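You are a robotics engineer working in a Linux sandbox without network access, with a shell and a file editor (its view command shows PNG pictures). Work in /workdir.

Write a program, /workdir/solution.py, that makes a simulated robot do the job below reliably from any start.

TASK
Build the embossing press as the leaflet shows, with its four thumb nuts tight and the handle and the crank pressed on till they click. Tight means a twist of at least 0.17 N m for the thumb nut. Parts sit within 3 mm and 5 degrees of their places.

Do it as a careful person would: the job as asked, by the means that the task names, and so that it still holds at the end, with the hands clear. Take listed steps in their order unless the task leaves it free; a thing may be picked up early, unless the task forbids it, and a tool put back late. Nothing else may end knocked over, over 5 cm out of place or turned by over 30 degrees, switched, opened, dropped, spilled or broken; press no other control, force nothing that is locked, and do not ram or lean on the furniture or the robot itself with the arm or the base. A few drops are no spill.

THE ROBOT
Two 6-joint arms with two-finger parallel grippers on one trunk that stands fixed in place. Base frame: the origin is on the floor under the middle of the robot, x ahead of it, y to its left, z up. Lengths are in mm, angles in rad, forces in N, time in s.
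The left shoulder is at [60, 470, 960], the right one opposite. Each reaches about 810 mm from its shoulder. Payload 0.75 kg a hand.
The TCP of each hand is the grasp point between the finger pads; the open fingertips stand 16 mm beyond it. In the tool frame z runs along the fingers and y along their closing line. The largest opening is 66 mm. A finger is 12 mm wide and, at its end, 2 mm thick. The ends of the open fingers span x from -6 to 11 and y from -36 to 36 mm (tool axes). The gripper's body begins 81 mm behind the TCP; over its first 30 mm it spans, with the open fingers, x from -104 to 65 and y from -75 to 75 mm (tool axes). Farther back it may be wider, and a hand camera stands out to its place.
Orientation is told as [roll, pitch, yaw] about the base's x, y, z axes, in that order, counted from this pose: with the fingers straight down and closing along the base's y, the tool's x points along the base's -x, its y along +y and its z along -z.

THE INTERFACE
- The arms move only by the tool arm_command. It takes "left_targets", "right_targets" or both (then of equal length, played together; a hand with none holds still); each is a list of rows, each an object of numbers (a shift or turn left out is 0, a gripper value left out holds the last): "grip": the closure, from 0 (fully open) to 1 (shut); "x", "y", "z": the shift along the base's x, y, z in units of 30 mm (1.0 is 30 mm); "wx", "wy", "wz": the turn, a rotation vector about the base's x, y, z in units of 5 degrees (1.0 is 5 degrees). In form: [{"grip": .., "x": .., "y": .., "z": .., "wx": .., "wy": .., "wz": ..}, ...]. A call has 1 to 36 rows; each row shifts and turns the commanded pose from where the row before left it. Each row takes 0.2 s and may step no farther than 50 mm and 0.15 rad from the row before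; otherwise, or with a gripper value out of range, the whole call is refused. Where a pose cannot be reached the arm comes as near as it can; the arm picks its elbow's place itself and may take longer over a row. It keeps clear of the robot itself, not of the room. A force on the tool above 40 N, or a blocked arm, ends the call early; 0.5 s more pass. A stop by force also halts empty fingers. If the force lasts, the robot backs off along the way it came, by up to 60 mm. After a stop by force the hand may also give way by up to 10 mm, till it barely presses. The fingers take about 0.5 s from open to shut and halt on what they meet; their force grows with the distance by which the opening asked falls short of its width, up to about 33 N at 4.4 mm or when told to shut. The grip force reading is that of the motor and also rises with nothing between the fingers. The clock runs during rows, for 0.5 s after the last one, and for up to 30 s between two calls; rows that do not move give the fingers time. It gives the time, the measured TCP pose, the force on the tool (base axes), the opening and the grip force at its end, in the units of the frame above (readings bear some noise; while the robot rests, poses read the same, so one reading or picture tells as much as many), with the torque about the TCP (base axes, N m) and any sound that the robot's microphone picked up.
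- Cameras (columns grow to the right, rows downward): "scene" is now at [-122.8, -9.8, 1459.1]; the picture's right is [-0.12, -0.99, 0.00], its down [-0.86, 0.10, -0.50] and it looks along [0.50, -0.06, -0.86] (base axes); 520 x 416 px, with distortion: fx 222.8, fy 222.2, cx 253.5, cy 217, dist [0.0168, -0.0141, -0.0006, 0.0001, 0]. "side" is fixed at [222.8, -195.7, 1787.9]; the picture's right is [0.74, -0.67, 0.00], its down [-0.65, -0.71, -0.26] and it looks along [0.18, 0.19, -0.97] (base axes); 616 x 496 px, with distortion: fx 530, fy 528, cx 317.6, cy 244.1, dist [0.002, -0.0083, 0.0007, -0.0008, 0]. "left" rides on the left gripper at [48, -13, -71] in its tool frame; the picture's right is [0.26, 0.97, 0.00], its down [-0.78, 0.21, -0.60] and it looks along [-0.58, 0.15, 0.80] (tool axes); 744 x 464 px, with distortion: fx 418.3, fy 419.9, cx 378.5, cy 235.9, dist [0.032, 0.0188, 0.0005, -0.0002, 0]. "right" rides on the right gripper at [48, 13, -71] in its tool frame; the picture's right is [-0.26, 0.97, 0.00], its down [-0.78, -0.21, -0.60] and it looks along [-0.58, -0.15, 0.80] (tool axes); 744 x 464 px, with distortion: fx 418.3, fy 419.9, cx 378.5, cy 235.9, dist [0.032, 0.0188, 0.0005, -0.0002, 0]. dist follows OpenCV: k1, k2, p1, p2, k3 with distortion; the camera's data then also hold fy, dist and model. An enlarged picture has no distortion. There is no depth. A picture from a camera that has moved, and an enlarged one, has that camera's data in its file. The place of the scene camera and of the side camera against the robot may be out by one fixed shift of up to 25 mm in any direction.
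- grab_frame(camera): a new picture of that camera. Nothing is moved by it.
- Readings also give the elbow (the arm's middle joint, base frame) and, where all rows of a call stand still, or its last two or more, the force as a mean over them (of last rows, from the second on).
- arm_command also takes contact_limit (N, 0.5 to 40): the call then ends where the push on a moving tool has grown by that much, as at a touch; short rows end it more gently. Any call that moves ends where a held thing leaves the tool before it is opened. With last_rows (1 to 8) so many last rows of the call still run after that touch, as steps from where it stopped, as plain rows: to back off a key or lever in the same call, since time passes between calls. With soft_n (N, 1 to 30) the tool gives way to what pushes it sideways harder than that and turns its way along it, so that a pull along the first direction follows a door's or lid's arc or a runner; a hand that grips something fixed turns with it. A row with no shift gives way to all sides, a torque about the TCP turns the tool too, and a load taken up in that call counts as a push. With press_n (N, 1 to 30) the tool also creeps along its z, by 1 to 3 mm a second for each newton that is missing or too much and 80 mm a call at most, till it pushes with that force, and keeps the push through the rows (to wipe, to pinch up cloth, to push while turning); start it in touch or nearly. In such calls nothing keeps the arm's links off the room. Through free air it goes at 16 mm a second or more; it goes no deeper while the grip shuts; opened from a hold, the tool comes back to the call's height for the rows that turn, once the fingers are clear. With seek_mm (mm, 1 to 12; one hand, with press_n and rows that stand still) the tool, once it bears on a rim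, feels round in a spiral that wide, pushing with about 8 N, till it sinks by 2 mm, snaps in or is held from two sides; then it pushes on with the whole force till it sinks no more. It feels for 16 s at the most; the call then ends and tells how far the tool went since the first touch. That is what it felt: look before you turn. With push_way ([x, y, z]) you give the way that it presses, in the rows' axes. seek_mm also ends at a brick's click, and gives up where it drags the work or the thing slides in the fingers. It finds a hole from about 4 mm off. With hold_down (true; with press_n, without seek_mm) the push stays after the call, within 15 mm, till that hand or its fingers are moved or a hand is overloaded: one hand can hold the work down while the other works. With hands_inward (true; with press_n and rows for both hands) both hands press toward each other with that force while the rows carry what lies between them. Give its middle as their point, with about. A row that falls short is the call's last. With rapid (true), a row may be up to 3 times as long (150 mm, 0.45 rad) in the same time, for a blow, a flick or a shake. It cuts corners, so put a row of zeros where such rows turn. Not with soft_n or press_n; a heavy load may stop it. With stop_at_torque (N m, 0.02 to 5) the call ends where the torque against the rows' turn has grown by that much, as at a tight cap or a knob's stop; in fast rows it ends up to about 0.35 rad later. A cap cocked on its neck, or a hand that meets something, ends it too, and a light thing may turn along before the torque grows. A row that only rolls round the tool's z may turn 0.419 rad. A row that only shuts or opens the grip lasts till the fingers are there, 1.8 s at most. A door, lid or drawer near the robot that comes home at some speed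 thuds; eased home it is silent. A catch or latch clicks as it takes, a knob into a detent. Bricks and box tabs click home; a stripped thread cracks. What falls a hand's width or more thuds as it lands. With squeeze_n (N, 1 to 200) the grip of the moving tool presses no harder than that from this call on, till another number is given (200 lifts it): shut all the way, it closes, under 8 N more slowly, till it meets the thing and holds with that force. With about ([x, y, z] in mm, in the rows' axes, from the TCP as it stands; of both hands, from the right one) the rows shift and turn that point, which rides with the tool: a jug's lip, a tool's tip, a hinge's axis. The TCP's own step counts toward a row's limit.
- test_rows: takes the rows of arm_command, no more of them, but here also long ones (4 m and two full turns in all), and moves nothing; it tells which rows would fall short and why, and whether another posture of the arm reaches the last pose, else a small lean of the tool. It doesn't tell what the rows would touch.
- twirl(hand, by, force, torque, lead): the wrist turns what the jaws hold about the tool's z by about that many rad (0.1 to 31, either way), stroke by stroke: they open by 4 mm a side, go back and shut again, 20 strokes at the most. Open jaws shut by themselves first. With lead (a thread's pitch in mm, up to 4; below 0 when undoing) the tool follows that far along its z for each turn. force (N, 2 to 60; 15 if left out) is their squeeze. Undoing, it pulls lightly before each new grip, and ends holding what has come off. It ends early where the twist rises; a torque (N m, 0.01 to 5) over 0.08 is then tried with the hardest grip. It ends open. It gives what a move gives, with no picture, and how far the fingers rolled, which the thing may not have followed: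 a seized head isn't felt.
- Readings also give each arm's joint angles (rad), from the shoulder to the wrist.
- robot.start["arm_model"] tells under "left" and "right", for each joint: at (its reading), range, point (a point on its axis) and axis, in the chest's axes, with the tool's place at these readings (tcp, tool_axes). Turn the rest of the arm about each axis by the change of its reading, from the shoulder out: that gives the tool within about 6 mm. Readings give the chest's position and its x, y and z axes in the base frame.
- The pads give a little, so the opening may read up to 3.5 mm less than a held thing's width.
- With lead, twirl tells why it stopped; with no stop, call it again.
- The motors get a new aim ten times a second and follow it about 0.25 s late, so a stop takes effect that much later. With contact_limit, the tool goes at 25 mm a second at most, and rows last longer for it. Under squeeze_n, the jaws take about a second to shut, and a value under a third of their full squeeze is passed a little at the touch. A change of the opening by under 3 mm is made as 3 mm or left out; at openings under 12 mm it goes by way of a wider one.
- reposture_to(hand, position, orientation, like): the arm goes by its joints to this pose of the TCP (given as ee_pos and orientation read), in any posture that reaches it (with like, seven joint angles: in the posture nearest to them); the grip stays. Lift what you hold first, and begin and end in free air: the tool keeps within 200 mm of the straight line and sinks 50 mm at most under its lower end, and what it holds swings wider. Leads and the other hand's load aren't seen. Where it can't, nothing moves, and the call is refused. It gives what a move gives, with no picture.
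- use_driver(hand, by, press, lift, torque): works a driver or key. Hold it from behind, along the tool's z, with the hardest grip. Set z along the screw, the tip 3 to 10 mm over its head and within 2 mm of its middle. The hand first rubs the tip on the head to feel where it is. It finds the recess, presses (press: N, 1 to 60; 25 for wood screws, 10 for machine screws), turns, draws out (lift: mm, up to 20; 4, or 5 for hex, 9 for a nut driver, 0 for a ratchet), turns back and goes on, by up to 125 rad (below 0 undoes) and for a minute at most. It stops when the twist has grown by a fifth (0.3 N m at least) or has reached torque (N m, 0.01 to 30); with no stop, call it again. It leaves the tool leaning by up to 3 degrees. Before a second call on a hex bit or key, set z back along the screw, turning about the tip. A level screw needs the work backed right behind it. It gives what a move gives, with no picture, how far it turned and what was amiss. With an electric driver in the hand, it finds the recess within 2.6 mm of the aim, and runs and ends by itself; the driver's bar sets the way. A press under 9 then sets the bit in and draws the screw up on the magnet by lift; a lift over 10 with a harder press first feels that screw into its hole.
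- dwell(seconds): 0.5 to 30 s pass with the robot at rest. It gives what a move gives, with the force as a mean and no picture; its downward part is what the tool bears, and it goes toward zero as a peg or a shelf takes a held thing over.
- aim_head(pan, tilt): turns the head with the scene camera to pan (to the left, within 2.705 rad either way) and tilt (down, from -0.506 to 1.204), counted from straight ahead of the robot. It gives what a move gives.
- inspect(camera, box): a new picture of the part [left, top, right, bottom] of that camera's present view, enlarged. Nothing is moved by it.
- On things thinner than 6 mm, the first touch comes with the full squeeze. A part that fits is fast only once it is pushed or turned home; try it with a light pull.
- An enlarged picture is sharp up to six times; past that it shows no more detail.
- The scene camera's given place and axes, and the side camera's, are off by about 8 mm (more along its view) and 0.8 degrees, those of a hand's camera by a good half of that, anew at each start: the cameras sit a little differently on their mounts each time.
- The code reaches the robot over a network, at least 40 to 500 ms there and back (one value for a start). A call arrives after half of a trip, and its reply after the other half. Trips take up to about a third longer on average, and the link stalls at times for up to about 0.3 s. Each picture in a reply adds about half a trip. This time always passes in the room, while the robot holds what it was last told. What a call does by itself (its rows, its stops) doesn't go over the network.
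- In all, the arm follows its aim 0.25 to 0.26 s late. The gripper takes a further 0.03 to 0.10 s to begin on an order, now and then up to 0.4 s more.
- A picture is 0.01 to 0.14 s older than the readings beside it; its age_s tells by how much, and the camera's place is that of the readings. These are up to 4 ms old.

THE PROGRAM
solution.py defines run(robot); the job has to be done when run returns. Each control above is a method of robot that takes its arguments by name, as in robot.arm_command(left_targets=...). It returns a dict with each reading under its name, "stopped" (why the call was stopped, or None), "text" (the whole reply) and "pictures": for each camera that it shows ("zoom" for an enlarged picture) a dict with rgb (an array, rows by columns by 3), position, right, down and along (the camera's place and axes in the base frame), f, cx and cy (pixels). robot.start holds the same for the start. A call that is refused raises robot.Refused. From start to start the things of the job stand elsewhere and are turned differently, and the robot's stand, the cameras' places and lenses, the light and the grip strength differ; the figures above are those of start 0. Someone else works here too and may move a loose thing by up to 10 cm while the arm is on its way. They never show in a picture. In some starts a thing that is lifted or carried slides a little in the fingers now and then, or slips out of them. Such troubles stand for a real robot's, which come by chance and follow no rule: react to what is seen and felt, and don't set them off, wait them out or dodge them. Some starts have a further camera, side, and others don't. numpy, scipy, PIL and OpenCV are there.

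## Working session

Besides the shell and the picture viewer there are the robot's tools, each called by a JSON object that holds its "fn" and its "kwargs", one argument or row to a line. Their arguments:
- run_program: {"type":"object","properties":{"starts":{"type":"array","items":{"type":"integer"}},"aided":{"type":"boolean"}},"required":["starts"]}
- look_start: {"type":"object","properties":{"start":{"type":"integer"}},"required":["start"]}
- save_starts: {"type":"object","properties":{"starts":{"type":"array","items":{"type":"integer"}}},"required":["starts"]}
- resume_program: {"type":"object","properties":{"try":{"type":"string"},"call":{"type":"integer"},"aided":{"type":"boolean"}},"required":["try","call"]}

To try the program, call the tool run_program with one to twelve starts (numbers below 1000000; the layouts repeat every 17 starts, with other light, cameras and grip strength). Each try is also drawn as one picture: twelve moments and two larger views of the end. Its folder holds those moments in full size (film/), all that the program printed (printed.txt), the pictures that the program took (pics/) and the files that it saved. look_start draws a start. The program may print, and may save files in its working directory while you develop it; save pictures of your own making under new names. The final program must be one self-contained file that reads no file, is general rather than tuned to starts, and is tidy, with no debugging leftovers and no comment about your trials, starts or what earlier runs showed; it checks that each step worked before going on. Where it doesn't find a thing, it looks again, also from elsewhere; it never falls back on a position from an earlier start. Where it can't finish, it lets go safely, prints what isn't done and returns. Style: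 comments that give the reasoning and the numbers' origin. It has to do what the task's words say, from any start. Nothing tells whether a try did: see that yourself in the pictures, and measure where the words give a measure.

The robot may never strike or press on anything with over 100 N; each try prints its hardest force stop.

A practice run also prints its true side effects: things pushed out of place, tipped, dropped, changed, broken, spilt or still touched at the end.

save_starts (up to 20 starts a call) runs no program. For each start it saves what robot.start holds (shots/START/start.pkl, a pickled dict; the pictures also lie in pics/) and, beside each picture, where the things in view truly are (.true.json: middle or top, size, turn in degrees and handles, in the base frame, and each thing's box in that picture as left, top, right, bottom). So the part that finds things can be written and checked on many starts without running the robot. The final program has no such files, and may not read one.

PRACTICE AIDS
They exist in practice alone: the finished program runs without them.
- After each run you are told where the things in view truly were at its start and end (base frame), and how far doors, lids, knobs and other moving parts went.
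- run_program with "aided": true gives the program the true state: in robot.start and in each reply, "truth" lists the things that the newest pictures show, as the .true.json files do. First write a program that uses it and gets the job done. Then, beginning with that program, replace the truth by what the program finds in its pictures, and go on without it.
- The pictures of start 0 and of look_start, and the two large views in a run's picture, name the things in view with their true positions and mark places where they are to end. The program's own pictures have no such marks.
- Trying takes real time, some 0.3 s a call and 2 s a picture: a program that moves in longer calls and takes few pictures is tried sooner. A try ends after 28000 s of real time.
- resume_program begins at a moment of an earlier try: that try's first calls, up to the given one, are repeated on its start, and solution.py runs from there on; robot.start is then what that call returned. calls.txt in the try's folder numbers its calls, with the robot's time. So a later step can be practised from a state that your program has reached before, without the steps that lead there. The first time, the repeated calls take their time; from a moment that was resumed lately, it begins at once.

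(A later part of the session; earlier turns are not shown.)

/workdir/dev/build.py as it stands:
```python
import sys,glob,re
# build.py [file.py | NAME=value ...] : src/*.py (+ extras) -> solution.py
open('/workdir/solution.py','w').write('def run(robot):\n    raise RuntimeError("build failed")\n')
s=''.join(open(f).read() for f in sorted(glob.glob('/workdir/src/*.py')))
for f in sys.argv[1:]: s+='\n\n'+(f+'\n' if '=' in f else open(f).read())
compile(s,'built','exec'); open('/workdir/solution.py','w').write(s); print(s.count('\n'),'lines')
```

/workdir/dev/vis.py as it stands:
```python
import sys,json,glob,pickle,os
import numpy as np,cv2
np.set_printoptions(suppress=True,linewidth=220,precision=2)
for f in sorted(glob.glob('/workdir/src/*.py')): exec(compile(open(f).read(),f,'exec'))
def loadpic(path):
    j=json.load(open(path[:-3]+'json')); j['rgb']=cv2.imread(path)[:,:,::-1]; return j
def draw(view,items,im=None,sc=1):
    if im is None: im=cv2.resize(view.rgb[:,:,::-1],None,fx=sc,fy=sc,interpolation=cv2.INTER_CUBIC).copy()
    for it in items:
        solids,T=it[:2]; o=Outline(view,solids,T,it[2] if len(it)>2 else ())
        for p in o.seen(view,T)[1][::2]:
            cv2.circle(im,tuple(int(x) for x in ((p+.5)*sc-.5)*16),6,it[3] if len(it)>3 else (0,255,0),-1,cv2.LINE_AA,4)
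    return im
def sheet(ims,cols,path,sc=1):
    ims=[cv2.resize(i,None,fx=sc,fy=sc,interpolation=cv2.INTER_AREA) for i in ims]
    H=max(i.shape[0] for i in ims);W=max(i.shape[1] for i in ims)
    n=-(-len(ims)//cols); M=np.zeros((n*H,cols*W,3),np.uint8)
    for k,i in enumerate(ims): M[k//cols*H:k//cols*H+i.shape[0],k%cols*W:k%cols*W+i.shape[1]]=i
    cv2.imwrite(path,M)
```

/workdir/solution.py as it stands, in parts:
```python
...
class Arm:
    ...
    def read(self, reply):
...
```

```bash
cd /workdir && cat src/l_fit.py src/m_job.py
```

```text
# ----------------------------------------------------------------------------------------------
# Fitting a part. The fits have about 0.7 mm of play, so both hands' cameras watch: the holding
# hand's from behind the part, the other's from the side.
# ----------------------------------------------------------------------------------------------

OVERTRAVEL = 3.0        # the arm gives about 1 mm a newton, so this is a light push
# Turns in which a part may also go in: a roller in any, and a feed plate as far as its pins' play allows.
ROLLS = [turn(X * angle * DEG) for angle in (0, -20, 20, -40, 40, -60, 60)]
ENTRIES = {"steel roller": ROLLS, "brass roller": ROLLS,
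           "feed plate": [half @ turn(X * angle * DEG) for half in HALF_TURNS for angle in (0, -4, 4)]}

# Long parts rock in the fingers when one end snags, this far from their middle, so the arm doesn't feel it.
ROCKING = {"steel roller": 54, "brass roller": 54, "bridge": STUD_X}


class Seat:
    """Where a part belongs: at an offset from one guide, or midway between two. It comes in against
    the way, meets the guides at the entry height, hugs one side of them if told to, and is let go
    short of home, by up to the slack more."""

    def __init__(self, kind, guides, offset, entry, short=0.0, slack=2.8, way=Z, facing=ORIGIN, hug=ORIGIN):
        self.kind, self.guides, self.offset, self.entry = kind, guides, np.array(offset, float), entry
        self.short, self.slack, self.way, self.facing, self.hug = short, slack, way, facing, hug
        self.part, self.snaps = None, kind in ("handle", "crank")

    def at(self, height):
        mouths = np.array([apply(guide.T, self.offset + self.way * self.entry) for guide in self.guides])
        along = mouths[-1] - mouths[0] + 1e-3 * self.guides[0].T[:3, 0]
        return flat_pose(*mouths.mean(0), np.arctan2(along[1], along[0])) @ pose(self.way * (height - self.entry))

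    @property
    def outward(self):
        return self.at(0)[:3, :3] @ self.way

    @property
    def hover(self):
        """A height at which the part is clear of the whole press."""
        bottom = apply(self.at(0), corners_of(SHAPES[self.kind]))[:, 2].min()
        return 14 + (TABLE + STUD_TOP - bottom if self.way is Z else self.entry + 6)

    @property
    def height(self):
        return (self.part.T - self.at(0))[:3, 3] @ self.outward

    @property
    def aside(self):
        return norm(np.cross((self.part.T - self.at(0))[:3, 3], self.outward))

    @property
    def tilt(self):
        if "roller" in self.kind:
            return abs(self.part.T[2, 0])
        return np.arccos(min(self.part.T[:3, :3] @ self.way @ self.outward, 1))

    @property
    def lagging_end(self):
        """The height of the part's higher end."""
        return self.height + ROCKING.get(self.kind, 0) * self.tilt

    @property
    def is_guided(self):
        return self.height < self.entry - (6 if self.kind in ROCKING or self.snaps else 3.5) and not self.is_beside

    @property
    def is_beside(self):
        return self.aside > 5

    def astray(self, T):
        """How far the part's holes and guiding edges, some way out from its middle, are beside those of pose T."""
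        keys = 0.7 * corners_of(self.part.solids) * (1 - self.way) * (self.way is Z)
        return norm(np.cross(apply(T, keys) - apply(self.part.T, keys), self.outward)).max()


class Fitter(Bench):
    def study(self, arm, seat, *moves):
        """Look at the seat and its part with both hands' cameras. Tells whether the part was seen."""
        marks = [part for part in self.parts if part.holder is self.base and part is not seat.part
                 and (part.kind in ("frame", "guard", "bridge") or part in seat.guides)]
        for mark in (self.base, *marks):
            self.belief.unsettle(mark, NUDGED / (4 if mark in (self.base, *seat.guides) else 16))
        self.belief.unsettle(seat.part, moves[0])
        region = np.r_[seat.part.corners, apply(seat.at(seat.entry / 2), corners_of(seat.part.solids))]
        views = [arm.other.camera.look(region, 25), arm.camera.look(region, 35)]
        if not self.see(views, self.base, STILL, SHOVED, riders=sorted(marks, key=lambda mark: mark in seat.guides)):
            self.check_base(arm.other, STILL, SHOVED)
        return self.see(views, seat.part, STILL, *moves[1:])

    def stand_by(self, arm, seat, tools, anew=False):
        """Bring the other hand's camera to bear on the seat, clear of the poses that this arm will take."""
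        arm.busy = True
        self.watch(arm.other, seat.at(seat.entry)[:3, 3], [seat.part, *seat.guides],
                   seat.at(0)[:3, :3] @ seat.facing, arm.postures(np.array(tools))[0], anew)
        arm.busy = False

    def insert(self, arm, seat, turned):
        part, beside = seat.part, ORIGIN
        axes, end = seat.at(0)[:3, :3], seat.short or -OVERTRAVEL
        # A push from below bends the arm away from its shoulder. That slides a part off the near rim
        # into its guides, but wedges it on their far side; so it is led along the near side.
        near = unit(apply(inv(seat.at(0)), arm.chain.shoulder) * (1, 1, 0)) * seat.way[2]

        def goal(height, sway=ORIGIN):
            lead = seat.hug + 1.2 * near * Y if height < seat.entry - 8 else 0.7 * near
            return seat.at(height) @ pose(beside + lead + sway) @ turned @ inv(part.local)

        def wiggle(top, force):
            """Go down criss-cross through the middle, so that the part slips off an edge that it stands on."""
            ways = np.array([rot(seat.way * 2.7 * (row // 2)) @ Y for row in range(18)] + [ORIGIN])
            tools = [goal(height, 1.5 * way) for height, way in zip(np.linspace(top, max(top - 6, end), 19), ways)]
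            arm.play(arm.postures(np.array(tools), arm.q)[0], free=False, push=force * ways @ axes.T)

        def astray(height):
            return seat.astray(goal(height) @ part.local)

        def look():
            if not self.study(arm, seat, *SLIPS):
                raise Trouble(f"the {part.kind} doesn't show in the fingers")

        def centre(height, within):
            """Each move ends about 0.6 mm off at random, so it is repeated till one ends well."""
            for _ in range(6 if height > seat.entry else 2):
                arm.slide(goal(height), pitch=5)
                if astray(height) < within and arm.miss(goal(height)) < 0.8 + within:
                    break

        def stand_by(anew):
            self.stand_by(arm, seat, [goal(seat.entry), goal(0), backed(goal(0), 60)], anew)
            look()

        self.travel(arm, goal(seat.hover))
        stand_by(anew=False)
        if hand_room(self.obstacles(part), goal(seat.short), arm.opening + 2) < -4:
            raise Trouble(f"the {part.kind} has slid in the fingers")
        if seat.hover > seat.entry + 20:
            centre(seat.hover - 6, 1.5)
            centre(seat.entry + 8, 1.5)
            look()
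        height, riddles = seat.entry + 3.5, 0
        for attempt in range(12):
            if attempt % 2 and seat.is_guided:
                wiggle(seat.height, force=2.5)      # the arm is too soft sideways to overcome the friction otherwise
            else:
                if attempt:
                    arm.slide(shifted(arm.T, (height - seat.height) * seat.outward), pitch=2.5, free=False)
                if attempt in (4, 8):       # one camera judges poorly how far away things are
                    stand_by(anew=True)
                centre(height, 0.6)
                look()
                if astray(height) > 0.8 and height > seat.entry:
                    centre(height, 0.6)
                if attempt % 2:
                    wiggle(height - 2, force=0)
            # A snag shows as a lag of the arm. Further in, rubbing adds to that, and a stretched arm lags by itself.
            for height in np.r_[np.arange(height - 9, end + 2, -12), end]:
                arm.slide(goal(height), pitch=2.5, free=False, push=axes @ seat.hug * (height == end and seat.is_guided))
                if part.kind in ROCKING and height > seat.entry - 10:
                    look()
                if seat.is_beside or seat.lagging_end > height + (6.5 if seat.is_guided else 3) + attempt / 3:
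                    break
            look()
            drops_home = attempt > 1 and not seat.snaps and seat.is_guided and seat.lagging_end < 7.5
            if (seat.lagging_end < seat.short + seat.slack and not seat.is_beside) or drops_home:
                return
            if attempt > 3 and arm.slip > 7:
                raise Trouble(f"the {part.kind} has slid in the fingers")
            # If it snags although it looks centred, the pictures mislead: feel round in a widening spiral.
            riddles += astray(height) < 1.1
            beside = rot(seat.way * 2.4 * riddles) @ Y * 0.55 * np.sqrt(max(riddles - 1, 0))
            height = max(seat.height, seat.entry * seat.is_beside) + 3.5
        raise Trouble(f"the {part.kind} doesn't go in")

    def sits(self, arm, seat, *moves):
        """Whether the part, which has been let go at its seat, is in it."""
        if not self.study(arm, seat, *moves):
            self.lose(seat.part)
        highest, steepest = (seat.entry - 1.5, 8 * DEG) if seat.snaps else (1.5, 4 * DEG)
        return -8 < seat.lagging_end < highest and seat.tilt < steepest and seat.aside < 2.5

    def mount(self, seat):
        """Bring a part into its seat, from wherever an earlier attempt has left it."""
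        self.find_lost("base")
        if seat.part and seat.part.holder not in self.arms and seat.aside < 10:
            arm = min(self.arms, key=lambda a: norm(a.chain.shoulder - seat.at(0)[:3, 3]))
            if seat.part.holder is not self.base:       # it fell right over its seat
                self.belief.put(seat.part, seat.at(0), NUDGED, self.base)
            seat.part.lost = False
            self.look_down(arm, seat.part.middle, 220, self.chance.uniform(-1, 1))
            self.stand_by(arm, seat, [arm.T])
            with suppress(Trouble):
                if self.sits(arm, seat, SLIPS[0], spread(1, 4, 5, 3), spread(4, seat.entry / 2, 10, 8)):
                    return
        self.find_lost(seat.kind)
        parts = [arm.held for arm in self.arms if arm.held] or [seat.part]
        if parts == [None]:
            parts = [part for part in self.of_kind(seat.kind) if part.holder is None]
        likes = ENTRIES.get(seat.kind) or LIKE.get(seat.kind, [np.eye(4)])
        goals = [Halt(seat.at(seat.short) @ like, seat.outward * (seat.hover - seat.short), spare=2) for like in likes]
        arm, halt = self.fetch(parts, goals)
        seat.part = arm.held
        self.insert(arm, seat, likes[goals.index(halt)])
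        self.belief.put(seat.part, seat.at(seat.height * seat.snaps), spread(0.6, 0.2, 0.3, 0.8), self.base)
        self.let_go(arm)
        if not self.sits(arm, seat, SLIPS[0] * 9 * seat.snaps, spread(1, 4, 5, 3)):
            raise Trouble(f"the {seat.kind} doesn't sit")

    def recover(self):
        """After a setback: take the strain off, note a part that has fallen, and draw the hands clear."""
        for arm in self.arms:
            part, has_turned = arm.held, arm.grip_changed
            arm.busy, arm.width = False, arm.opening
            if part and arm.opening < 4:
                self.belief.put(part, part.T, SHOVED)
                part.lost, arm.held = True, None
            with suppress(Trouble):
                arm.relax()
                if arm.held:
                    on_shaft = part.kind == "crank" and norm(apply(inv(self.base.T), part.T[:3, 3]) - (92, 0, 44)) < 12
                    self.lift(arm, self.base.T[:3, 0] if on_shaft else Z)
                    if has_turned or not self.glance(arm.camera, part, *SLIPS):
                        self.set_aside(arm)
                elif arm.opening < WIDEST - 5:
                    self.let_go(arm)
        if self.base and not any(arm.held for arm in self.arms):
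            self.base.lost = True       # close views may have been matched to a press that has moved

    def persist(self, step, *arguments):
        for self.setbacks in range(8):
            with suppress(Trouble):
                return step(*arguments)
            self.recover()
        return step(*arguments)


# ----------------------------------------------------------------------------------------------
# The job.
# ----------------------------------------------------------------------------------------------

BRIDGE_TOP, THREAD_START, LEAD = 97.0, 102.7, 1.0      # a nut slides down to the thread, then takes 5.7 turns
NUT_DOWN = BRIDGE_TOP - THREAD_START
TIGHT = 0.27            # N m over the twist of a running nut: the task's 0.17, and the reading's error twice
RUNNING_SQUEEZE = 15    # N; the fingers slip round a nut at about 0.2 N m with it
NUT_STEP = 7.5 * DEG
WRIST_ON_AXIS = -1.0    # degrees of lean that put the wrist over the pads, so that only the last joint turns


def pokes(opening, yaws):
    """Tool poses with the fingertips on a face whose normal is z; leaning, their lower corner is at its origin."""
    return [Grasp(ORIGIN, opening, yaw, lean, cost=abs(lean) / 4, pad=np.array([PAD[0] - np.clip(lean / 2, -5, 5), 0, TIP]))
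            for yaw in yaws for lean in range(-50, 51, 5)]


class Job(Fitter):
    def stroke(self, seat):
        """The arm that can turn a nut furthest at one go, and its tool's poses for that in the seat's axes."""
        turns = np.array([turn(-Z * NUT_STEP * k) for k in range(96)])
        obstacles, strokes = self.obstacles(seat.part), []
        for arm, lean in itertools.product(self.arms, (WRIST_ON_AXIS, -8, 8, -16, 16, -24, 24, -32, 32, -40, 40)):
            tools = turns @ Grasp((0, 0, 8 + abs(lean) / 25), 0, 0, lean).T
            q, room = arm.postures(np.array([seat.at(-6), seat.at(30)])[:, None] @ tools)
            good = (room.min(0) > 0.15) & (np.abs(np.diff(q[0], axis=0, prepend=q[0, :1])).max(1) < 0.5)
            for k in np.flatnonzero(good):
                good[k] = hand_room(obstacles, seat.at(-5) @ tools[k], 33) > 0.5
            for run in np.split(np.arange(96), np.flatnonzero(~good)):
                if len(run) > 8:
                    strokes.append((len(run) - abs(lean) / 2 + 4 * self.setbacks * self.chance.random(), arm, tools[run[1:]]))
        if not strokes:
            raise Trouble("no arm can turn the nut")
        return max(strokes, key=lambda stroke: stroke[0])[1:]

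    def screw_down(self, seat):
        """Run the nut down with a light grip till it stops, then turn it on in small steps with the
        full grip till the wrist's torque shows that it is tight."""
        if self.setbacks:
            self.mount(seat)
        nut, (arm, tools) = seat.part, self.stroke(seat)
        self.travel(arm, within_reach(arm, self.standoff(arm, seat.at(seat.height) @ tools[0])), WIDEST)
        self.stand_by(arm, seat, seat.at(0) @ tools[::4])
        self.sits(arm, seat, SLIPS[0])
        running, snug = [0, 0], seat.height < NUT_DOWN + 0.5
        for _ in range(6 + int(400 / len(tools))):
            start = seat.at(max(seat.height, NUT_DOWN))
            arm.slide(start @ tools[0], pitch=5, opening=35)
            arm.settle(start @ tools[0], 0.8)
            arm.grip(0, FULL_SQUEEZE if snug else RUNNING_SQUEEZE)
            if not 20 < arm.opening < 26:
                raise Trouble("the fingers missed the nut")
            angles = np.arange(1, 20) * 2 * DEG if snug else np.arange(2, len(tools), 2) * NUT_STEP
            stroke = start @ np.array([flat_pose(0, 0, -LEAD * a / (2 * np.pi), -a) for a in (0, *angles)]) @ tools[0]
            path = arm.postures(stroke[1:], arm.q)[0]
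            width, proving, tight = arm.opening, snug, False
            is_near = seat.height - LEAD * angles[-1] / (2 * np.pi) < NUT_DOWN + 0.6
            for piece in np.array_split(np.arange(len(path)), len(path) if proving else is_near * len(path) // 3 + 1):
                arm.play(path[piece], free=False, rapid=True)
                running += [arm.twist][:len(running) < 10]
                twist = arm.twist - np.clip(np.median(running), -0.05, 0.1)
                tight, snug = proving and twist > TIGHT, twist > 0.1 or arm.opening > width + 0.6
                if tight or (snug and not proving) or arm.opening < 20:
                    break
            arm.relax()
            arm.grip(35)
            height = max(seat.height - LEAD * angles[piece[-1]] / (2 * np.pi), NUT_DOWN)
            nut.local = shifted(nut.local, Z * (height - seat.height))
            snug |= height == NUT_DOWN and not proving
            if tight:
                self.let_go(arm)
                self.sits(arm, seat, SLIPS[0], spread(0.2, 3, 1, 1))
                if seat.height < NUT_DOWN + 1.5:
                    return
                raise Trouble("the nut binds before it is down")
            # The open fingers swing back above the nut, where they can catch neither on it nor on the bridge.
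            back = pose(16 * Z) @ stroke[piece[-1] + 1::-1]
            arm.play(arm.postures(np.r_[back[:1], back[:1], back[:-1:1 + 5 * proving], back[-1:]], arm.q)[0], rapid=True)
            if not self.glance(arm.other.camera, self.base, NUDGED, SHOVED):
                self.lose(self.base)
        raise Trouble("the nut doesn't get tight")

    def poke_for(self, arms, face, grasps, shun=()):
        """The best arm and pose to press on a face with, clear of the given balls."""
        obstacles, off = self.obstacles(), face @ pose(4 * Z)
        costs = self.holding_costs(np.array([face, face @ pose(25 * Z)]), np.array([g.T for g in grasps]), self.liking(grasps))
        for side, index in zip(*np.unravel_index(np.argsort(costs, axis=None), costs.shape)):
            arm, grasp = self.arms[side], grasps[index]
            if (arm in arms and costs[side, index] < np.inf and hand_room(obstacles, off @ grasp.T, grasp.width) > 2.5
                    and all(apart(balls(arm, arm.postures(face @ grasp.T)[0]), other) > 20 for other in shun)):
                return arm, grasp
        raise Trouble("no hand can press there")

    def press(self, arm, part, face, grasp, forces):
        """Set the fingertips on a face of the part, and press ever harder till it clicks."""
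        self.travel(arm, self.standoff(arm, part.T @ face @ grasp.T), WIDEST)
        views = [arm.camera.look()]
        self.see(views, self.base, NUDGED, SHOVED)
        self.see(views, part, SLIPS[0])
        arm.grip(grasp.width, FULL_SQUEEZE)
        clicks, face = arm.clicks, part.T @ face
        arm.slide(face @ pose(12 * Z) @ grasp.T, pitch=6)
        arm.settle(face @ pose(5 * Z) @ grasp.T, 1)
        arm.slide(face @ pose(-Z) @ grasp.T, pitch=2, free=False)
        q = arm.postures(face @ pose(-2 * Z) @ grasp.T, arm.q)[0]
        for force in forces:
            if arm.clicks == clicks and norm(arm.force) < 35:       # at 40 N the robot backs off
                arm.play([q], free=False, push=-force * face[:3, 2])

    def ease_off(self, arm):
        arm.relax()
        arm.slide(within_reach(arm, self.standoff(arm, arm.T)), pitch=6, free=False)
        arm.grip(WIDEST)

    def snap_on(self, seat, face, grasps, clicks, bridge):
        """Mount the handle or the crank and press it home. A level push would shift the press, so
        the other hand holds that down meanwhile."""
        def clicked():
            return sum(arm.clicks for arm in self.arms) > clicks

        self.mount(seat)
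        if clicked():
            return
        arm, grasp = self.poke_for(self.arms, seat.part.T @ face, grasps)
        other = arm.other
        if seat.way is X:
            top, shun = pose((-15, 0, 8)), [balls(arm, arm.postures(seat.part.T @ face @ grasp.T)[0])]
            self.press(other, bridge, top, self.poke_for([other], bridge.T @ top, pokes(0, range(0, 360, 15)), shun)[1], (8, 15, 22))
            other.busy = True
        self.press(arm, seat.part, face, grasp, range(3, 37, 3))        # the task gives 5 to 25 N
        self.ease_off(arm)
        if other.busy:
            other.busy = False
            self.ease_off(other)
        self.belief.unsettle(self.base, NUDGED)
        self.belief.unsettle(seat.part, SLIPS[1] / 4)
        if not clicked():
            raise Trouble(f"the {seat.kind} doesn't click")

    def steps(self):
        """The leaflet's steps in their order; each is named before it is done."""
        def mounted(*seats):
            for seat in seats:
                self.persist(self.mount, seat)
            return [seat.part for seat in seats]

        def in_frames(kind, z, short):
            """They hug the outer side, since a roller doesn't fit between two that stand inward.
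            Over a roller they are let go short, where the inner finger would meet it."""
            return mounted(*[Seat(kind, [frame], Z * z, FRAME_HEIGHT - z, short, hug=1.8 * side * X)
                             for side, frame in zip(SIDES, frames)])

        def on_base(kind, places, z, top, **options):
            return [Seat(kind, [self.base], (x, y, z), top - z, **options) for x, y in places]

        yield "the base"
        self.survey()
        for step in (self.calibrate, self.clear_bench, self.set_base):
            self.persist(step)
        yield "the side frames"
        frames = mounted(*on_base("frame", [(a * STUD_X, 0) for a in SIDES], PLATE_TOP, STUD_TOP))
        for roller_, z, short in (("steel roller", SILL, 0), ("brass roller", SILL + BLOCK_HEIGHT, 2.5)):
            yield f"the {roller_} with its blocks"
            mounted(Seat(roller_, in_frames("block", z, short), (-0.5, 0, AXLE), 19, facing=Y))  # its body comes first
        yield "the pads"
        in_frames("pad", SILL + 2 * BLOCK_HEIGHT, short=4)
        yield "the guard and the feed plates"
        mounted(*on_base("guard", [(GUARD_X + 0.5, 0)], PLATE_TOP, PIN_TOP))
        mounted(*on_base("feed plate", [(0, b * FEED_Y) for b in SIDES], PLATE_TOP, PIN_TOP, short=2))
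        yield "the bridge"
        # Within its play it can come down on the guard, which is 3 mm taller than the frames; so it is kept away from that.
        bridge, = mounted(*on_base("bridge", [(0, 0)], PLATE_TOP + FRAME_HEIGHT, STUD_TOP, slack=1.7, hug=1.8 * X))
        yield "the thumb nuts"
        for seat in on_base("nut", [(a * STUD_X, a * b * STUD_Y) for b, a in PAIRS], THREAD_START, STUD_TOP):    # crosswise
            mounted(seat)
            self.persist(self.screw_down, seat)
        yield "the crank"
        self.persist(self.snap_on, Seat("crank", self.of_kind("steel roller"), X * 85, 14, slack=7, way=X, facing=Z),
                     pose(X * 20.2, rot(Y * np.pi / 2)), pokes(0, range(0, 360, 15)), sum(a.clicks for a in self.arms), bridge)
        yield "the handle"
        self.persist(self.snap_on, Seat("handle", [bridge], Z * 8, 6.5, slack=4),
                     pose(Z * 31), pokes(36, (90, 270)), sum(a.clicks for a in self.arms), bridge)

    def finish(self):
        """Set down what a hand still holds, and take both hands away."""
        self.recover()
        for arm in self.arms:
            with suppress(Trouble):
                if arm.held:
                    obstacles, grip = self.obstacles(arm.held), inv(arm.held.local)
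                    spots = self.spots(arm.held) + self.homes[arm.held]
                    self.put_down(arm, max(spots, key=lambda s: arm.reaches(s.poses @ grip) * 50
                                           + hand_room(obstacles, s.T @ grip, arm.opening + 8)).T)
            with suppress(Trouble):
                self.park(arm)


def run(robot):
    job, doing = Job(robot), None
    try:
        for doing in job.steps():
            print("next:", doing)
        print("The press is built.")
    except Trouble as trouble:
        print(f"Not done: {doing} and all that follows in the leaflet, because {trouble}.")
    finally:
        job.finish()
```

```bash
cd /workdir && cat src/j_hands.py
```

```text
# ----------------------------------------------------------------------------------------------
# Ways to hold each part, and plans that bring it from where it lies to where it belongs. Where no
# grasp suits both ends, the part is set down on the way and taken anew, by either arm.
# ----------------------------------------------------------------------------------------------

PAD = np.array([3.65, 0, 12])       # the middle of where the fingertips touch, in the tool's axes
STEEPEST = 70 * DEG                 # at more lean the hand's body comes too near the table
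ALL_ROUND, FROM_ABOVE = np.arange(-180, 180, 7.5), np.arange(-60, 61, 7.5)
# What a part may do in the fingers: creep, slide a little, or swing round.
SLIPS = spread(0.2, 0.2, 0.3, 0.3), spread(2, 3, 3, 3), spread(4, 6, 10, 6)


class Grasp:
    """The tool's pose in a part's axes: its pads at a point, closing along y when yaw is 0,
    leaning about the closing line, and tipped across it (degrees)."""

    def __init__(self, point, width, yaw=0.0, lean=0.0, tip=0.0, cost=0.0, pad=PAD):
        axes = rot(Z * yaw * DEG) @ DOWN @ rot(X * tip * DEG) @ rot(Y * lean * DEG)
        self.T, self.width, self.cost = pose(point, axes) @ pose(-pad), width, cost


def pinches(axis, width, points, cost=0.0, tips=(0, -5, 5, -10, 10), leans=ALL_ROUND):
    """Grasps on two flat faces across an axis. The fingers' faces slant by 5.6 degrees, so a small tip is harmless."""
    return [Grasp(point, width, 90 * (axis is X) + half, lean, (90 + half) * (axis is Z) + tip, cost + (tip / 6) ** 2)
            for point in points for half in (0, 180) for tip in tips for lean in leans]


def round_pinches(width, points, depth, tips, leans=FROM_ABOVE, cost=0.0):
    """Grasps on a rod along x, with the pads that far past its axis."""
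    return [Grasp(point, width, half, lean, tip, cost, PAD - Z * depth)
            for point in points for half in (0, 180) for tip in tips for lean in leans]


def roller_grasps(width):
    return (round_pinches(width, [ORIGIN], 4, range(-30, 31, 10))
            + round_pinches(width, [ORIGIN], 1, range(-50, 51, 5), FROM_ABOVE[4:-4], 1))


def plate_grasps(side):
    """An upright finger would meet the brass roller, so the hand is tipped away from it, just so
    far that it shuts along the diagonal of the plate's section: that gives the plate no twist."""
    return [Grasp((0, 0, 36), 44.7, half, lean, 13 * side, pad=PAD - 2 * Z) for half in (0, 180) for lean in FROM_ABOVE[3:-3]]


GRASPS = {
    "frame": pinches(X, 16, [(0, b * STUD_Y, 55) for b in SIDES]) + pinches(Y, 22.8, [(0, b * 24.6, 60) for b in SIDES], 1),
    "block": pinches(X, 23.2, [(0, 0, 14)]) + pinches(X, 23.2, [(0, 0, 16.5)], 0.5) + pinches(Y, 34, [(0, 0, 14)], 6, [0]),
    "pad": pinches(X, 23.2, [(0, 0, 9)], leans=FROM_ABOVE) + pinches(X, 23.2, [(0, 0, 6)], 1)
           + pinches(Y, 34, [(a * 9, 0, 6) for a in SIDES], 6, [0]),
    "steel roller": roller_grasps(27),
    "brass roller": roller_grasps(26.4),
    "guard": pinches(Y, 41, [(0, 0, 62), (0, 0, 68)]) + pinches(X, 17, [(0, b * 18, 70) for b in SIDES], 3, [0]),
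    "feed plate": plate_grasps(1) + plate_grasps(-1) + pinches(Y, 44, [(0, 0, 35)], leans=FROM_ABOVE)
                  + pinches(Y, 44, [(x, 0, 36) for x in (0, -20, 20)], 2, [0])
                  + pinches(Y, 14, [(a * FEED_X, 0, 14) for a in SIDES], 4)
                  + pinches(Z, 10, [(a * 18, b * 14, 36) for a, b in PAIRS], 2),
    "bridge": pinches(Y, 44, [(0, 0, 3)], leans=FROM_ABOVE) + pinches(Y, 44, [(0, 0, 5)], 0.3, leans=FROM_ABOVE),
    "nut": [Grasp((0, 0, 6.5 + abs(lean) / 20), 23.6, yaw, lean) for yaw in range(0, 360, 15) for lean in FROM_ABOVE]
           + [Grasp((0, 0, 9), 23.6, yaw, lean, cost=2) for yaw in range(0, 360, 30) for lean in ALL_ROUND],
    "handle": pinches(Y, 14, [(0, 0, 26)], leans=FROM_ABOVE)
              + pinches(Z, 9.7, [(x, 2 * b, 26) for x in (0, -8, 8, -15, 15) for b in SIDES], tips=(0, -7, 7))
              + pinches(Z, 37.5, [(a * 30, b, 12.25) for a, b in PAIRS], 4, [0])
              + pinches(X, 15.6, [(a * 30, b, z) for a, b in PAIRS for z in (4, 6, 8)], tips=[0]),
    "crank": pinches(Y, 16, [(11, 0, 0)], leans=ALL_ROUND[12:-11])
             + round_pinches(15.6, [(36, 0, -33)], -1, range(-180, 180, 10)),
}
# Which side may be up when a part is set down, if not just its top.
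STANDS = {"frame": [Z, X, -X, Y, -Y], "block": [Z, Y, -Y, X, -Z], "pad": [Z, Y, X], "guard": [Z, X, -X],
          "handle": [Y, -Y], **{kind: RESTS[kind] for kind in ("nut", "crank", "feed plate")}}
FINGER_CORNERS, PALM_CORNERS = corners_of(fingers(0)), corners_of(PALM)


@functools.cache
def grasps_for(kind):
    """Those grasps in which the hand meets the part with its pads alone."""
    part = cloud(SHAPES[kind], 2)
    return [grasp for grasp in GRASPS[kind] if gap(fingers(grasp.width + 4) + PALM, grasp.T, part) > 0]


class Halt:
    """A pose at which a part is taken or let go, and the shift by which it leaves or comes."""

    def __init__(self, T, away=30 * Z, spare=9.0, toll=0.0, floor=TABLE, swing=0):
        self.T, self.poses, self.floor, self.swing = T, np.array([T, shifted(T, away)]), floor, swing
        self.spare, self.toll = spare + 0.5 * abs(swing), toll     # how far the fingers must be able to open, and a cost
        self.known_for = self.over_floor = self.costs = None       # what the grasps cost here, once worked out

    def askew(self, grips):
        """The fingers may come askew by the swing (degrees), and turn the part by shutting."""
        R = rot(self.T[2, :3] * self.swing * DEG)
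        pads, turned = grips[..., :3, :3] @ PAD + grips[..., :3, 3], pose(axes=R) @ grips
        turned[..., :3, 3] += pads - pads @ R.T
        return turned

    def tool(self, grasp):
        return self.T @ self.askew(grasp.T)

    def floor_room(self, grips, widths):
        up = self.T[2] @ grips
        tips = (up[:, :3] @ FINGER_CORNERS.T).min(1) - np.abs(up[:, 1]) * (widths + self.spare) / 2
        return up[:, 3] - self.floor + np.minimum(tips, (up[:, :3] @ PALM_CORNERS.T).min(1) - 8)


def cramp(room):
    """The cost of having only so much room; the soft arm puts up with a little overlap."""
    return np.where(room > -2.5, 2 * np.maximum(1.5 - room, 0), np.inf)


def cheapest(costs, tolls, goals, legs):
    """The cheapest way from halt 0 to one of the halts 1 to goals, given what each hold costs at
    each halt: its cost, and for each leg the first halt, the hold and the last halt."""
    spent = np.array([0] + [np.inf] * (len(costs) - 1), costs.dtype)
    ways, best = [[]] * len(costs), (np.inf, [])
    for _ in range(legs):
        reached = np.r_[0, np.flatnonzero(spent + tolls.min() < best[0])]
        taken = spent[reached, None] + costs[reached]
        brought = taken.min(0) + costs
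        holds, spent = brought.argmin(1), brought.min(1) + tolls
        sources = reached[taken[:, holds].argmin(0)]
        ways = [ways[source] + [(source, hold, halt)] for halt, (source, hold) in enumerate(zip(sources, holds))]
        best = min(best, *zip(spent[1:1 + goals], ways[1:]), key=lambda way: way[0])
        spent[:1 + goals] = np.inf
    return best


def hand_room(obstacles, T, opening):
    """The hand's clearance; its body is less well placed than its fingertips and wants 6 mm more."""
    return min(obstacles.clearance(fingers(opening), T), obstacles.clearance(PALM, T) - 6)


class Floor:
    """How far each place on the table is from its edges and from the given things, in cells of 2 mm."""

    def __init__(self, survey, things):
        cells = WORKPLACE[0] + 2 * np.mgrid[:310, :620, :1].T[0]
        behind = cells[..., 0] > max(tray_.corners[:, 0].max() for tray_ in survey.trays)      # not the job's room
        free = (survey.on_table(cells) & ~behind).astype(np.uint8).copy()
        for thing in (thing for thing in things if not thing.lost):
            cv2.fillConvexPoly(free, cv2.convexHull(((thing.corners - WORKPLACE[0])[:, :2] / 2).astype(np.int32)), 0)
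        self.distance = 2 * (cv2.distanceTransform(free, cv2.DIST_L2, 5) - cv2.distanceTransform(1 - free, cv2.DIST_L2, 5))

    def room(self, x, y):
        return self.distance[np.clip((y - WORKPLACE[0, 1]) / 2, 0, 619).astype(int),
                             np.clip((x - WORKPLACE[0, 0]) / 2, 0, 309).astype(int)]


class Hands(Mover):
    def __init__(self, robot):
        super().__init__(robot)
        self.setbacks = 0
        self.homes = {}     # where each part was first taken from, as it can always go back there

    def liking(self, grasps):
        """The grasps' own costs, shuffled a little after a setback so that another is tried."""
        return np.array([grasp.cost for grasp in grasps]) + self.chance.random(len(grasps)) * min(self.setbacks, 3)

    def holding_costs(self, poses, grips, extra):
        """For each arm and each of the grips (tool poses), what it costs to hold a thing at all these poses."""
        leans = lean_of(poses[0] @ grips)
        usable = (leans < STEEPEST) & np.isfinite(extra)
        tools = poses[:, None] @ grips[usable]
        tools = np.r_[tools, backed(tools[:1], 55)]
        costs = np.full((2, len(grips)), np.inf)
        for row, arm in zip(costs, self.arms):
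            q, room = arm.postures(tools)
            jumps = np.where(np.abs(q - q[0]).max((0, 2), initial=0) < 2.5, 0, np.inf)    # round the end of a joint's range
            row[usable] = strain(q, room).max(0) + jumps + 2 * leans[usable] + 2 * leans[usable] ** 2
        return costs + extra

    def spots(self, part, *shun):
        """A few free and level places to set the part down at, in all turns that fit there. The far
        part of the left tray and all of the right one bear holders, so they aren't used."""
        floor = Floor(self, [p for p in (*self.parts, *shun) if p not in (part, self.table, self.trays[0])])
        places = np.mgrid[280:660:15, -300:560:15, :1].reshape(3, -1).T
        stands = [resting(part.kind, up, ORIGIN, yaw * DEG) for up in STANDS.get(part.kind, [Z]) for yaw in range(0, 360, 20)]
        outline = np.r_[corners_of(part.solids)[::2], cloud(part.solids, 8)[:, :3]]
        feet = [apply(T, outline) for T in stands]
        rooms = np.array([floor.room(places[:, :1] + foot[:, 0], places[:, 1:2] + foot[:, 1]).min(1) for foot in feet]).T
        far = np.max([norm((places - arm.chain.shoulder)[:, :2]) for arm in self.arms], axis=0)
        chosen, halts = {}, []
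        for index in np.argsort(0.15 * far - np.minimum(rooms, 45).mean(1)):
            place = places[index]
            if len(chosen) == 10 or any(norm(place - other) < 60 for other in chosen.values()):
                continue
            for k in np.flatnonzero(rooms[index] > 15):
                level, plain = self.ground(place + 1.1 * feet[k])
                if plain and (level == TABLE or apply(inv(self.trays[0].T), place + feet[k])[:, 0].max() < 50):
                    chosen[index], toll = place, 0.06 * max(45 - rooms[index, k], 0)
                    halts.append(Halt(shifted(stands[k], place + Z * level), toll=toll, floor=level))
        return halts

    def plan(self, part, goals, spots=(), swing=0):
        """The cost of the best way to one of the goals, and its first leg: arm, grasp and where it ends.
        Clearances are slow to work out, so only those of the way that looks best are, till it stays best."""
        grasps, halts = list(grasps_for(part.kind)), [Halt(part.T, swing=swing), *goals, *spots]
        checked = {(0, len(grasps))}
        if part.holder in self.arms:
            grasps.append(Grasp(ORIGIN, part.holder.opening + 1))
            grasps[-1].T = inv(part.local)
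        grips, widths = np.array([grasp.T for grasp in grasps]), np.array([grasp.width for grasp in grasps])
        own = self.liking(grasps)
        for halt in halts:
            if halt.known_for != (len(grips), grips[-1].tobytes()):
                halt.known_for, halt.over_floor = (len(grips), grips[-1].tobytes()), cramp(halt.floor_room(grips, widths))
                halt.costs = self.holding_costs(halt.poses, halt.askew(grips), halt.over_floor)
        costs = np.array([halt.costs + own / 2 for halt in halts], np.float32)
        costs[0, :, widths + halts[0].spare > WIDEST] = np.inf
        if part.kind == "crank":        # held by its knob, it hides the shaft from the hand's camera
            costs[1:1 + len(goals), :, (grips @ np.r_[PAD, 1])[:, 2] < -20] += 15
        if part.holder in self.arms:
            costs[0] = np.inf
            costs[0, self.arms.index(part.holder), -1] = 0
            costs[1:1 + len(goals), :, -1] += 2 * part.holder.slip + 6 * self.setbacks     # a fresh grasp may do better
        obstacles, tolls = [self.obstacles(), self.obstacles(part)], np.array([8 + halt.toll for halt in halts], np.float32)
        while len(checked) < 2500:
            total, legs = cheapest(costs.reshape(len(halts), -1), tolls, len(goals), 4 if spots else 1)
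            fresh = {(halt, hold % len(grasps)) for first, hold, last in legs for halt in (first, last)} - checked
            if not legs:
                break
            if not fresh:
                side, index = divmod(legs[0][1], len(grasps))
                return total, self.arms[side], grasps[index], halts[legs[0][2]]
            if len(checked) > 20:       # in a tight place, the next best grasps there are checked in one go
                fresh |= {(halt, index) for halt, _ in fresh for index in np.argsort(costs[halt].min(0))[:12]} - checked
            for halt, index in fresh:
                grasp = grasps[index]
                room = hand_room(obstacles[min(halt, 1)], halts[halt].tool(grasp), grasp.width + halts[halt].spare)
                cost = max(cramp(room) - min(halts[halt].over_floor[index], 8) - 2 * (halt > len(goals)), 0)
                # A finger that bears on the press keeps the part from going home.
                costs[halt, :, index] += cost + 15 * max(-0.7 - room, 0) * (0 < halt <= len(goals))
            checked |= fresh
        return np.inf, None, None, None

    def fetch(self, parts, goals):
        """Get the handiest of these parts into a grasp that suits one of the goals: gives the arm and that goal."""
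        for _ in range(6):
            (cost, *leg), part = min(((self.plan(part, goals), part) for part in parts), key=lambda p: p[0][0])
            swing, spots = 0, self.spots(part) + self.homes.get(part, []) if cost > 20 else ()      # two easy legs cost 20
            for angle in (0, -15, 15, -30, 30, -45, 45):
                if cost > (45 if angle else 20):
                    other, *first = self.plan(part, goals, spots, angle)
                    if other + abs(angle) / 3 < cost:
                        cost, leg, swing = other + abs(angle) / 3, first, angle
            if cost == np.inf or part.misses > 3:
                if part.holder in self.arms:
                    self.set_aside(part.holder)
                else:
                    self.shove(part)
                break
            arm, grasp, halt = leg
            if arm.held is not part:
                self.take(arm, part, grasp, swing)
            if halt in goals:
                return arm, halt
            self.put_down(arm, halt.T)
            parts = [part]
        raise Trouble(f"there is no way to take the {parts[0].kind}")

    def shoves(self, arm, part, others):
        """Ways to move a part with the shut fingertips, toward the arm and into the open: each with its cost, the
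        fingers' force and the tool's first and last pose. They push it from behind or, if it is too flat to tip
        over, drag it by the middle of its nearest broad stretch."""
        outward, dots = unit((part.middle - arm.chain.shoulder) * (1, 1, 0)), cloud(part.body)
        leans = np.array([flat_pose(0, 0, 0, np.arctan2(outward[1], outward[0])) @ turn(-Y * lean * DEG) @ pose(axes=DOWN)
                          @ pose(-PAD) for lean in range(-20, 61, 2)])
        low, high = part.corners.min(0), part.corners.max(0)
        core = np.mgrid[tuple(map(slice, low, high, [1.5] * 3))].reshape(3, -1).T
        depths = depth_in(part.body, core)
        broad = np.argmax(depths - 0.05 * core @ outward)
        for way, across in (rot(Z * angle * DEG).T[:2] for angle in range(0, 360, 15)):
            starts = [(core[broad] + (depths[broad] + 6) * Z, 80, 1.5 * way - 3 * Z)] * int(high[2] - low[2] < 26)
            for offset in range(-30, 31, 15):
                met = np.abs((dots[:, :3] - part.middle) @ across - offset) < dots[:, 3] + 4
                if met.sum() > 4:
                    behind = ((part.middle - dots[met, :3]) @ way + dots[met, 3]).max() + 14
                    start = np.r_[part.middle[:2], max(part.middle[2], low[2] + 8)] + offset * across - behind * way
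                    starts.append((start, 55, ORIGIN))
            loss = 5 * way @ outward - 3 * others.clearance(part.solids, shifted(part.T, 40 * way + max(2, TABLE + 2 - low[2]) * Z))
            for start, length, force in starts:
                tools = np.array([pose(start), pose(start + length * way)])[:, None] @ leans
                costs = 0.3 * strain(*arm.postures(tools)).max(0) + 4 * lean_of(leans)
                yield costs.min() + loss + 2 * self.chance.random(), force, *tools[:, costs.argmin()]

    def shove(self, part):
        """Move a part that no grasp suits; it has to be found anew after that."""
        arm = min(self.arms, key=lambda a: norm(a.chain.shoulder - part.middle))
        self.look_down(arm, part.middle, 200)
        part.misses += 1
        if not self.glance(arm.camera, part, NUDGED, spread(5, 3, 6, 8)) and part.misses <= 3:
            self.lose(part)
        everything, others = self.obstacles(), self.obstacles(part)
        for cost, force, start, goal in sorted(self.shoves(arm, part, others), key=lambda shove: shove[0]):
            over = pose(-2.5 * force * Z)
            if cost < np.inf and hand_room(everything, over @ start, 0) > 1 and all(
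                    hand_room(others, T, 0) > 1 for T in np.linspace(start, goal, 5)):
                self.travel(arm, within_reach(arm, backed(over @ start, 45)), 0)
                arm.slide(backed(over @ start, 10), pitch=5)
                arm.settle(over @ start, 1.5)
                part.lost, part.misses = True, 0
                arm.slide(start, pitch=2.5, free=False, push=force * Z)
                arm.slide(goal, pitch=4, free=False, push=force)
                return arm.slide(within_reach(arm, shifted(arm.T, 40 * Z)), pitch=6)

    def standoff(self, arm, T):
        """A pose behind T at which the fingers can open wide, so that the camera sees what is between them."""
        obstacles = self.obstacles()
        poses = [backed(T, distance) for distance in (55, 75, 100, 40)]
        return max(poses, key=lambda P: min(hand_room(obstacles, P, WIDEST), 8)
                   + 100 * (arm.reaches(P) and arm.line(arm.postures(P)[0], T) is not None))

    def close_on(self, arm, part, grasp, swing=0):
        """Look at the part from nearby, go in round it, and shut the fingers."""
        planned = Halt(part.T, swing=swing).tool(grasp)
        self.travel(arm, self.standoff(arm, planned), WIDEST)
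        part.misses += part is not self.base
        # A shiny part may show poorly from close by, so it is trusted when it has just been found again.
        vouched, self.vouched = part is self.vouched and (part.solids[0].colour != "black" or part.misses > 3), None
        if not self.glance(arm.camera, part, NUDGED, spread(5, 3, 6, 8)) and not vouched:
            self.lose(part)
        halt, obstacles = Halt(part.T, swing=swing), self.obstacles()
        goal = halt.tool(grasp)
        spare = max(halt.spare + np.array([5, 2, -1]), key=lambda s: min(hand_room(obstacles, goal, grasp.width + s), 2))
        if hand_room(obstacles, goal, grasp.width + spare) < -3 or norm(goal[:3, 3] - planned[:3, 3]) > 25:
            raise Trouble(f"the {part.kind} lies otherwise than it seemed")
        arm.slide(backed(goal, max(norm(arm.T[:3, 3] - goal[:3, 3]) - 15, 25)), pitch=5, opening=grasp.width + spare)
        arm.slide(backed(goal, 2), pitch=5)
        arm.settle(goal, 0.9)
        arm.grip(0, FULL_SQUEEZE)
        if abs(arm.opening + 1 - grasp.width) > 3.5:        # the pads give by about 1 mm
            self.belief.unsettle(part, SHOVED)
            part.lost = part.misses > 1
            raise Trouble(f"the fingers missed the {part.kind}")
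        part.misses = 0

    def take(self, arm, part, grasp, swing):
        self.close_on(arm, part, grasp, swing)
        self.homes.setdefault(part, [Halt(part.T @ like, toll=2) for like in LIKE.get(part.kind, [np.eye(4)])])
        T = Halt(part.T, swing=swing).tool(grasp) @ inv(grasp.T)
        self.belief.put(part, T, spread(1.2 + abs(swing) / 10, 1, 2, 2), arm)
        arm.held, arm.grasp, arm.width = part, grasp, arm.opening
        self.lift(arm)
        self.glance(arm.camera, part, *SLIPS)

    def lift(self, arm, way=Z):
        """Draw the held part straight out till it is free to go to all sides."""
        part, obstacles = arm.held, self.obstacles(arm.held)
        around = [shifted(part.T, (a * 12, b * 12, 0)) for a, b in PAIRS]
        rise = next((h for h in range(25, 125, 10)
                     if all(obstacles.clearance(part.solids, shifted(T, way * h)) > 6 for T in around)), 125)
        arm.slide(within_reach(arm, shifted(arm.T, way * rise)), pitch=4, free=False)

    def let_go(self, arm):
        """Take the strain off, open a little, and draw the fingers back before they open wide."""
        arm.held = None
        arm.relax()
        arm.grip(arm.opening + 7)
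        goal = within_reach(arm, self.standoff(arm, arm.T))
        arm.slide(within_reach(arm, backed(arm.T, 20)), pitch=4, free=False)
        arm.slide(goal)
        arm.grip(WIDEST)

    def put_down(self, arm, T):
        part = arm.held
        self.travel(arm, within_reach(arm, shifted(T, Z * 25) @ inv(part.local)))
        self.glance(arm.camera, part, *SLIPS)
        arm.settle(shifted(T, Z * 8) @ inv(part.local), 2)
        arm.slide(shifted(T, -Z * 1.5) @ inv(part.local), pitch=2.5, free=False)
        self.belief.put(part, T, spread(2, 0.5, 0.5, 3))
        self.let_go(arm)
        if not self.glance(arm.camera, part, NUDGED, spread(6, 1, 3, 12)):
            self.lose(part)

    def set_aside(self, arm):
        """Lay down a part whose place in the fingers isn't known: lower it at a free spot till it bears."""
        part = arm.held
        reach = norm(part.corners - apply(arm.T, PAD)).max()
        lowest = np.array([flat_pose(*apply(spot.T, middle_of(part.solids))[:2], spot.floor + TIP + 2,
                                     yaw_of(spot.T @ inv(part.local) @ pose(axes=DOWN))) @ pose(axes=DOWN)
                           for spot in self.spots(part) + self.homes[part]])
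        costs = sum(strain(*arm.postures(pose(Z * height) @ lowest)) for height in (0, reach))
        goal = lowest[np.argmin(costs + 1e-3 * np.arange(len(costs)))]
        self.travel(arm, shifted(goal, Z * reach))
        for height in np.arange(0, reach, 6)[::-1]:
            arm.slide(shifted(goal, Z * height), pitch=3, free=False)
            if arm.T[2, 3] > goal[2, 3] + height + 5:
                break
        self.belief.put(part, part.T, SHOVED)
        part.lost = True
        self.let_go(arm)
```

```bash
cd /workdir && cat dev/mock.py | head -150
```

```text
# kinematic mock of the whole job on the stored layouts: mock.py [-v] n...
exec(open('/workdir/dev/vis.py').read())
import time,traceback
np.set_printoptions(precision=0)
VERB='-v' in sys.argv
LAY=pickle.load(open('/workdir/dev/layouts.pkl','rb'))
class Bot:
    class Refused(Exception): pass
OUT=[]; ROWS=[0]
def note(s):
    OUT.append(s)
    if VERB: print(s)
def play(self,path,free=True,push=ORIGIN,opening=None,rapid=False):
    assert np.abs(np.diff(np.array([self.q]+list(path)),axis=0)).max()<1.2,'jump'
    self.q=np.array(path[-1]); self.T=self.pose_at(self.q); ROWS[0]+=len(path)+4
    if opening is not None: self.opening=min(opening,66)
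    if np.max(norm(push))>23: self.clicks+=1
    self.twist=.5*(self.squeeze==200 and self.opening<30)
def grip(self,o,squeeze=None):
    self.squeeze=squeeze or self.squeeze; self.opening=min(o,66) if o>0 else (self.want or 22.7); self.want=None
Arm.play=play; Arm.grip=grip; Arm.align=lambda s:None; Arm.reposture=lambda s,q:(note("REPOSTURE"),setattr(s,"q",q),play(s,[q])); Arm.want=None
Camera.look=lambda *a,**k:None; Sight.see=lambda *a,**k:True
_c=Hands.close_on
def close_on(self,arm,part,g,sw=0):
    arm.want=g.width-1; r=hand_room(self.obstacles(part),part.T@g.T,g.width+9)
    note('%s:%s%.0f%s'%(part.kind[:3],arm.name[0].upper(),lean_of(part.T@g.T)/DEG,'(%.1f)'%r if r<1 else '')); sw and note('sw%d'%sw); _c(self,arm,part,g,sw)
Hands.close_on=close_on
_p=Hands.put_down
def put_down(self,arm,T): note('>%s'%T[:2,3]); _p(self,arm,T)
Hands.put_down=put_down
_i=Fitter.insert
def insert(self,arm,seat,t):
    T=seat.at(seat.short)@t@inv(seat.part.local); r=hand_room(self.obstacles(seat.part),T,arm.opening+3)
    note('>%.0f%s'%(lean_of(T)/DEG,'(%.1f)'%r if r<1 else '')); _i(self,arm,seat,t); arm.slide(T)
Fitter.insert=insert
_s=Job.stroke
def stroke(self,seat):
    arm,t=_s(self,seat); note('turn:%s%.0f/%.0f'%(arm.name[0].upper(),lean_of(t[0])/DEG,len(t)*7.5)); return arm,t
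Job.stroke=stroke
_pr=Job.press
def press(self,arm,part,face,g,f):
    arm.want=.1; note('press:%s%.0f'%(arm.name[0].upper(),lean_of(part.T@face@g.T)/DEG)); _pr(self,arm,part,face,g,f)
Job.press=press
_r=Mover.route
def route(self,arm,goal,o):
    r=_r(self,arm,goal,o)
    if r[0]>6: note('LACK%.0f'%r[0])
    return r
Mover.route=route
def persist(self,step,*a):
    for self.setbacks in range(2):
        try:
            r=step(*a)
            if step.__name__=='set_base': note('AT %s %.0f'%(self.base.T[:2,3],yaw_of(self.base.T)/DEG))
            return r
        except Trouble as e:
            note('!!%s'%e)
            if VERB: traceback.print_exc()
            self.recover()
    raise Trouble('gave up')
Fitter.persist=persist
def survey(self):
    off=np.array([0,0,TABLE-LAY[self.n][0][1][2,3]])
    for k,T in LAY[self.n]: self.new_part(k,shifted(T,off*(k=='base')))
    self.base=self.parts[0]; self.trays=self.of_kind("small parts' tray")+self.of_kind('tray'); self.table=self.of_kind('table')[0]
    for a in self.arms: a.play=lambda *x,**k:None; a.q=a.postures(pose((300,a.side*400,1080),DOWN))[0]; a.T=a.pose_at(a.q); del a.play
Mover.survey=survey
Mover.refind=lambda s,p:(note('refind'),setattr(p,'lost',False))
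if os.environ.get('ONLY'):     # kinds that are just put in their seats
    _m=Fitter.mount
    def mount(self,seat):
        if seat.kind in os.environ['ONLY'].split(','): return _m(self,seat)
        seat.part=[p for p in self.of_kind(seat.kind) if p.holder is None][0]; self.belief.put(seat.part,seat.at(-5.7*(seat.kind=='nut')),NUDGED,self.base)
    Fitter.mount=mount
    if 'nut' not in os.environ['ONLY']: Job.screw_down=lambda s,x:None
    if 'base' not in os.environ['ONLY']:
        def set_base(s): s.base.local=on_top(*s.stand_for_press(Floor(s,s.trays)))
        Bench.set_base=set_base; Mover.calibrate=lambda s:None
if os.environ.get('X'): exec(open(os.environ['X']).read())
for n in [int(a) for a in sys.argv[1:] if a.isdigit()]:
    b=Bot(); b.start=pickle.load(open('/workdir/shots/%d/start.pkl'%n,'rb')); J=Job(b); J.n=n; OUT.clear(); ROWS[0]=0; t=time.time()
    try:
        for s in J.steps():
            if VERB: print('==',s,'%.0fs'%(time.time()-t))
    except Trouble as e: note('FAILED')
    except Exception: note(traceback.format_exc()[-700:])
    print('##',n,'%.0fs cpu %.0fs sim'%(time.time()-t,ROWS[0]*.2),' '.join(OUT).replace(' >','>'),flush=True)
```

```bash
cd /workdir && rm -rf src_055 && cp -r src src_055 && python dev/build.py dev/hooks.py MAXSET=5 && python -c "import ast;ast.parse(open('solution.py').read())" && grep -n "^RESUME\|^MAXSET\|^STOP\|^SKIP" solution.py; df -h /workdir | tail -1
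```

```text
2807 lines
2769:RESUME = STOP = None; MAXSET = 4; SKIP = ()
2807:MAXSET=5
/dev/vda        252G  9.0G   73G  12% /
```

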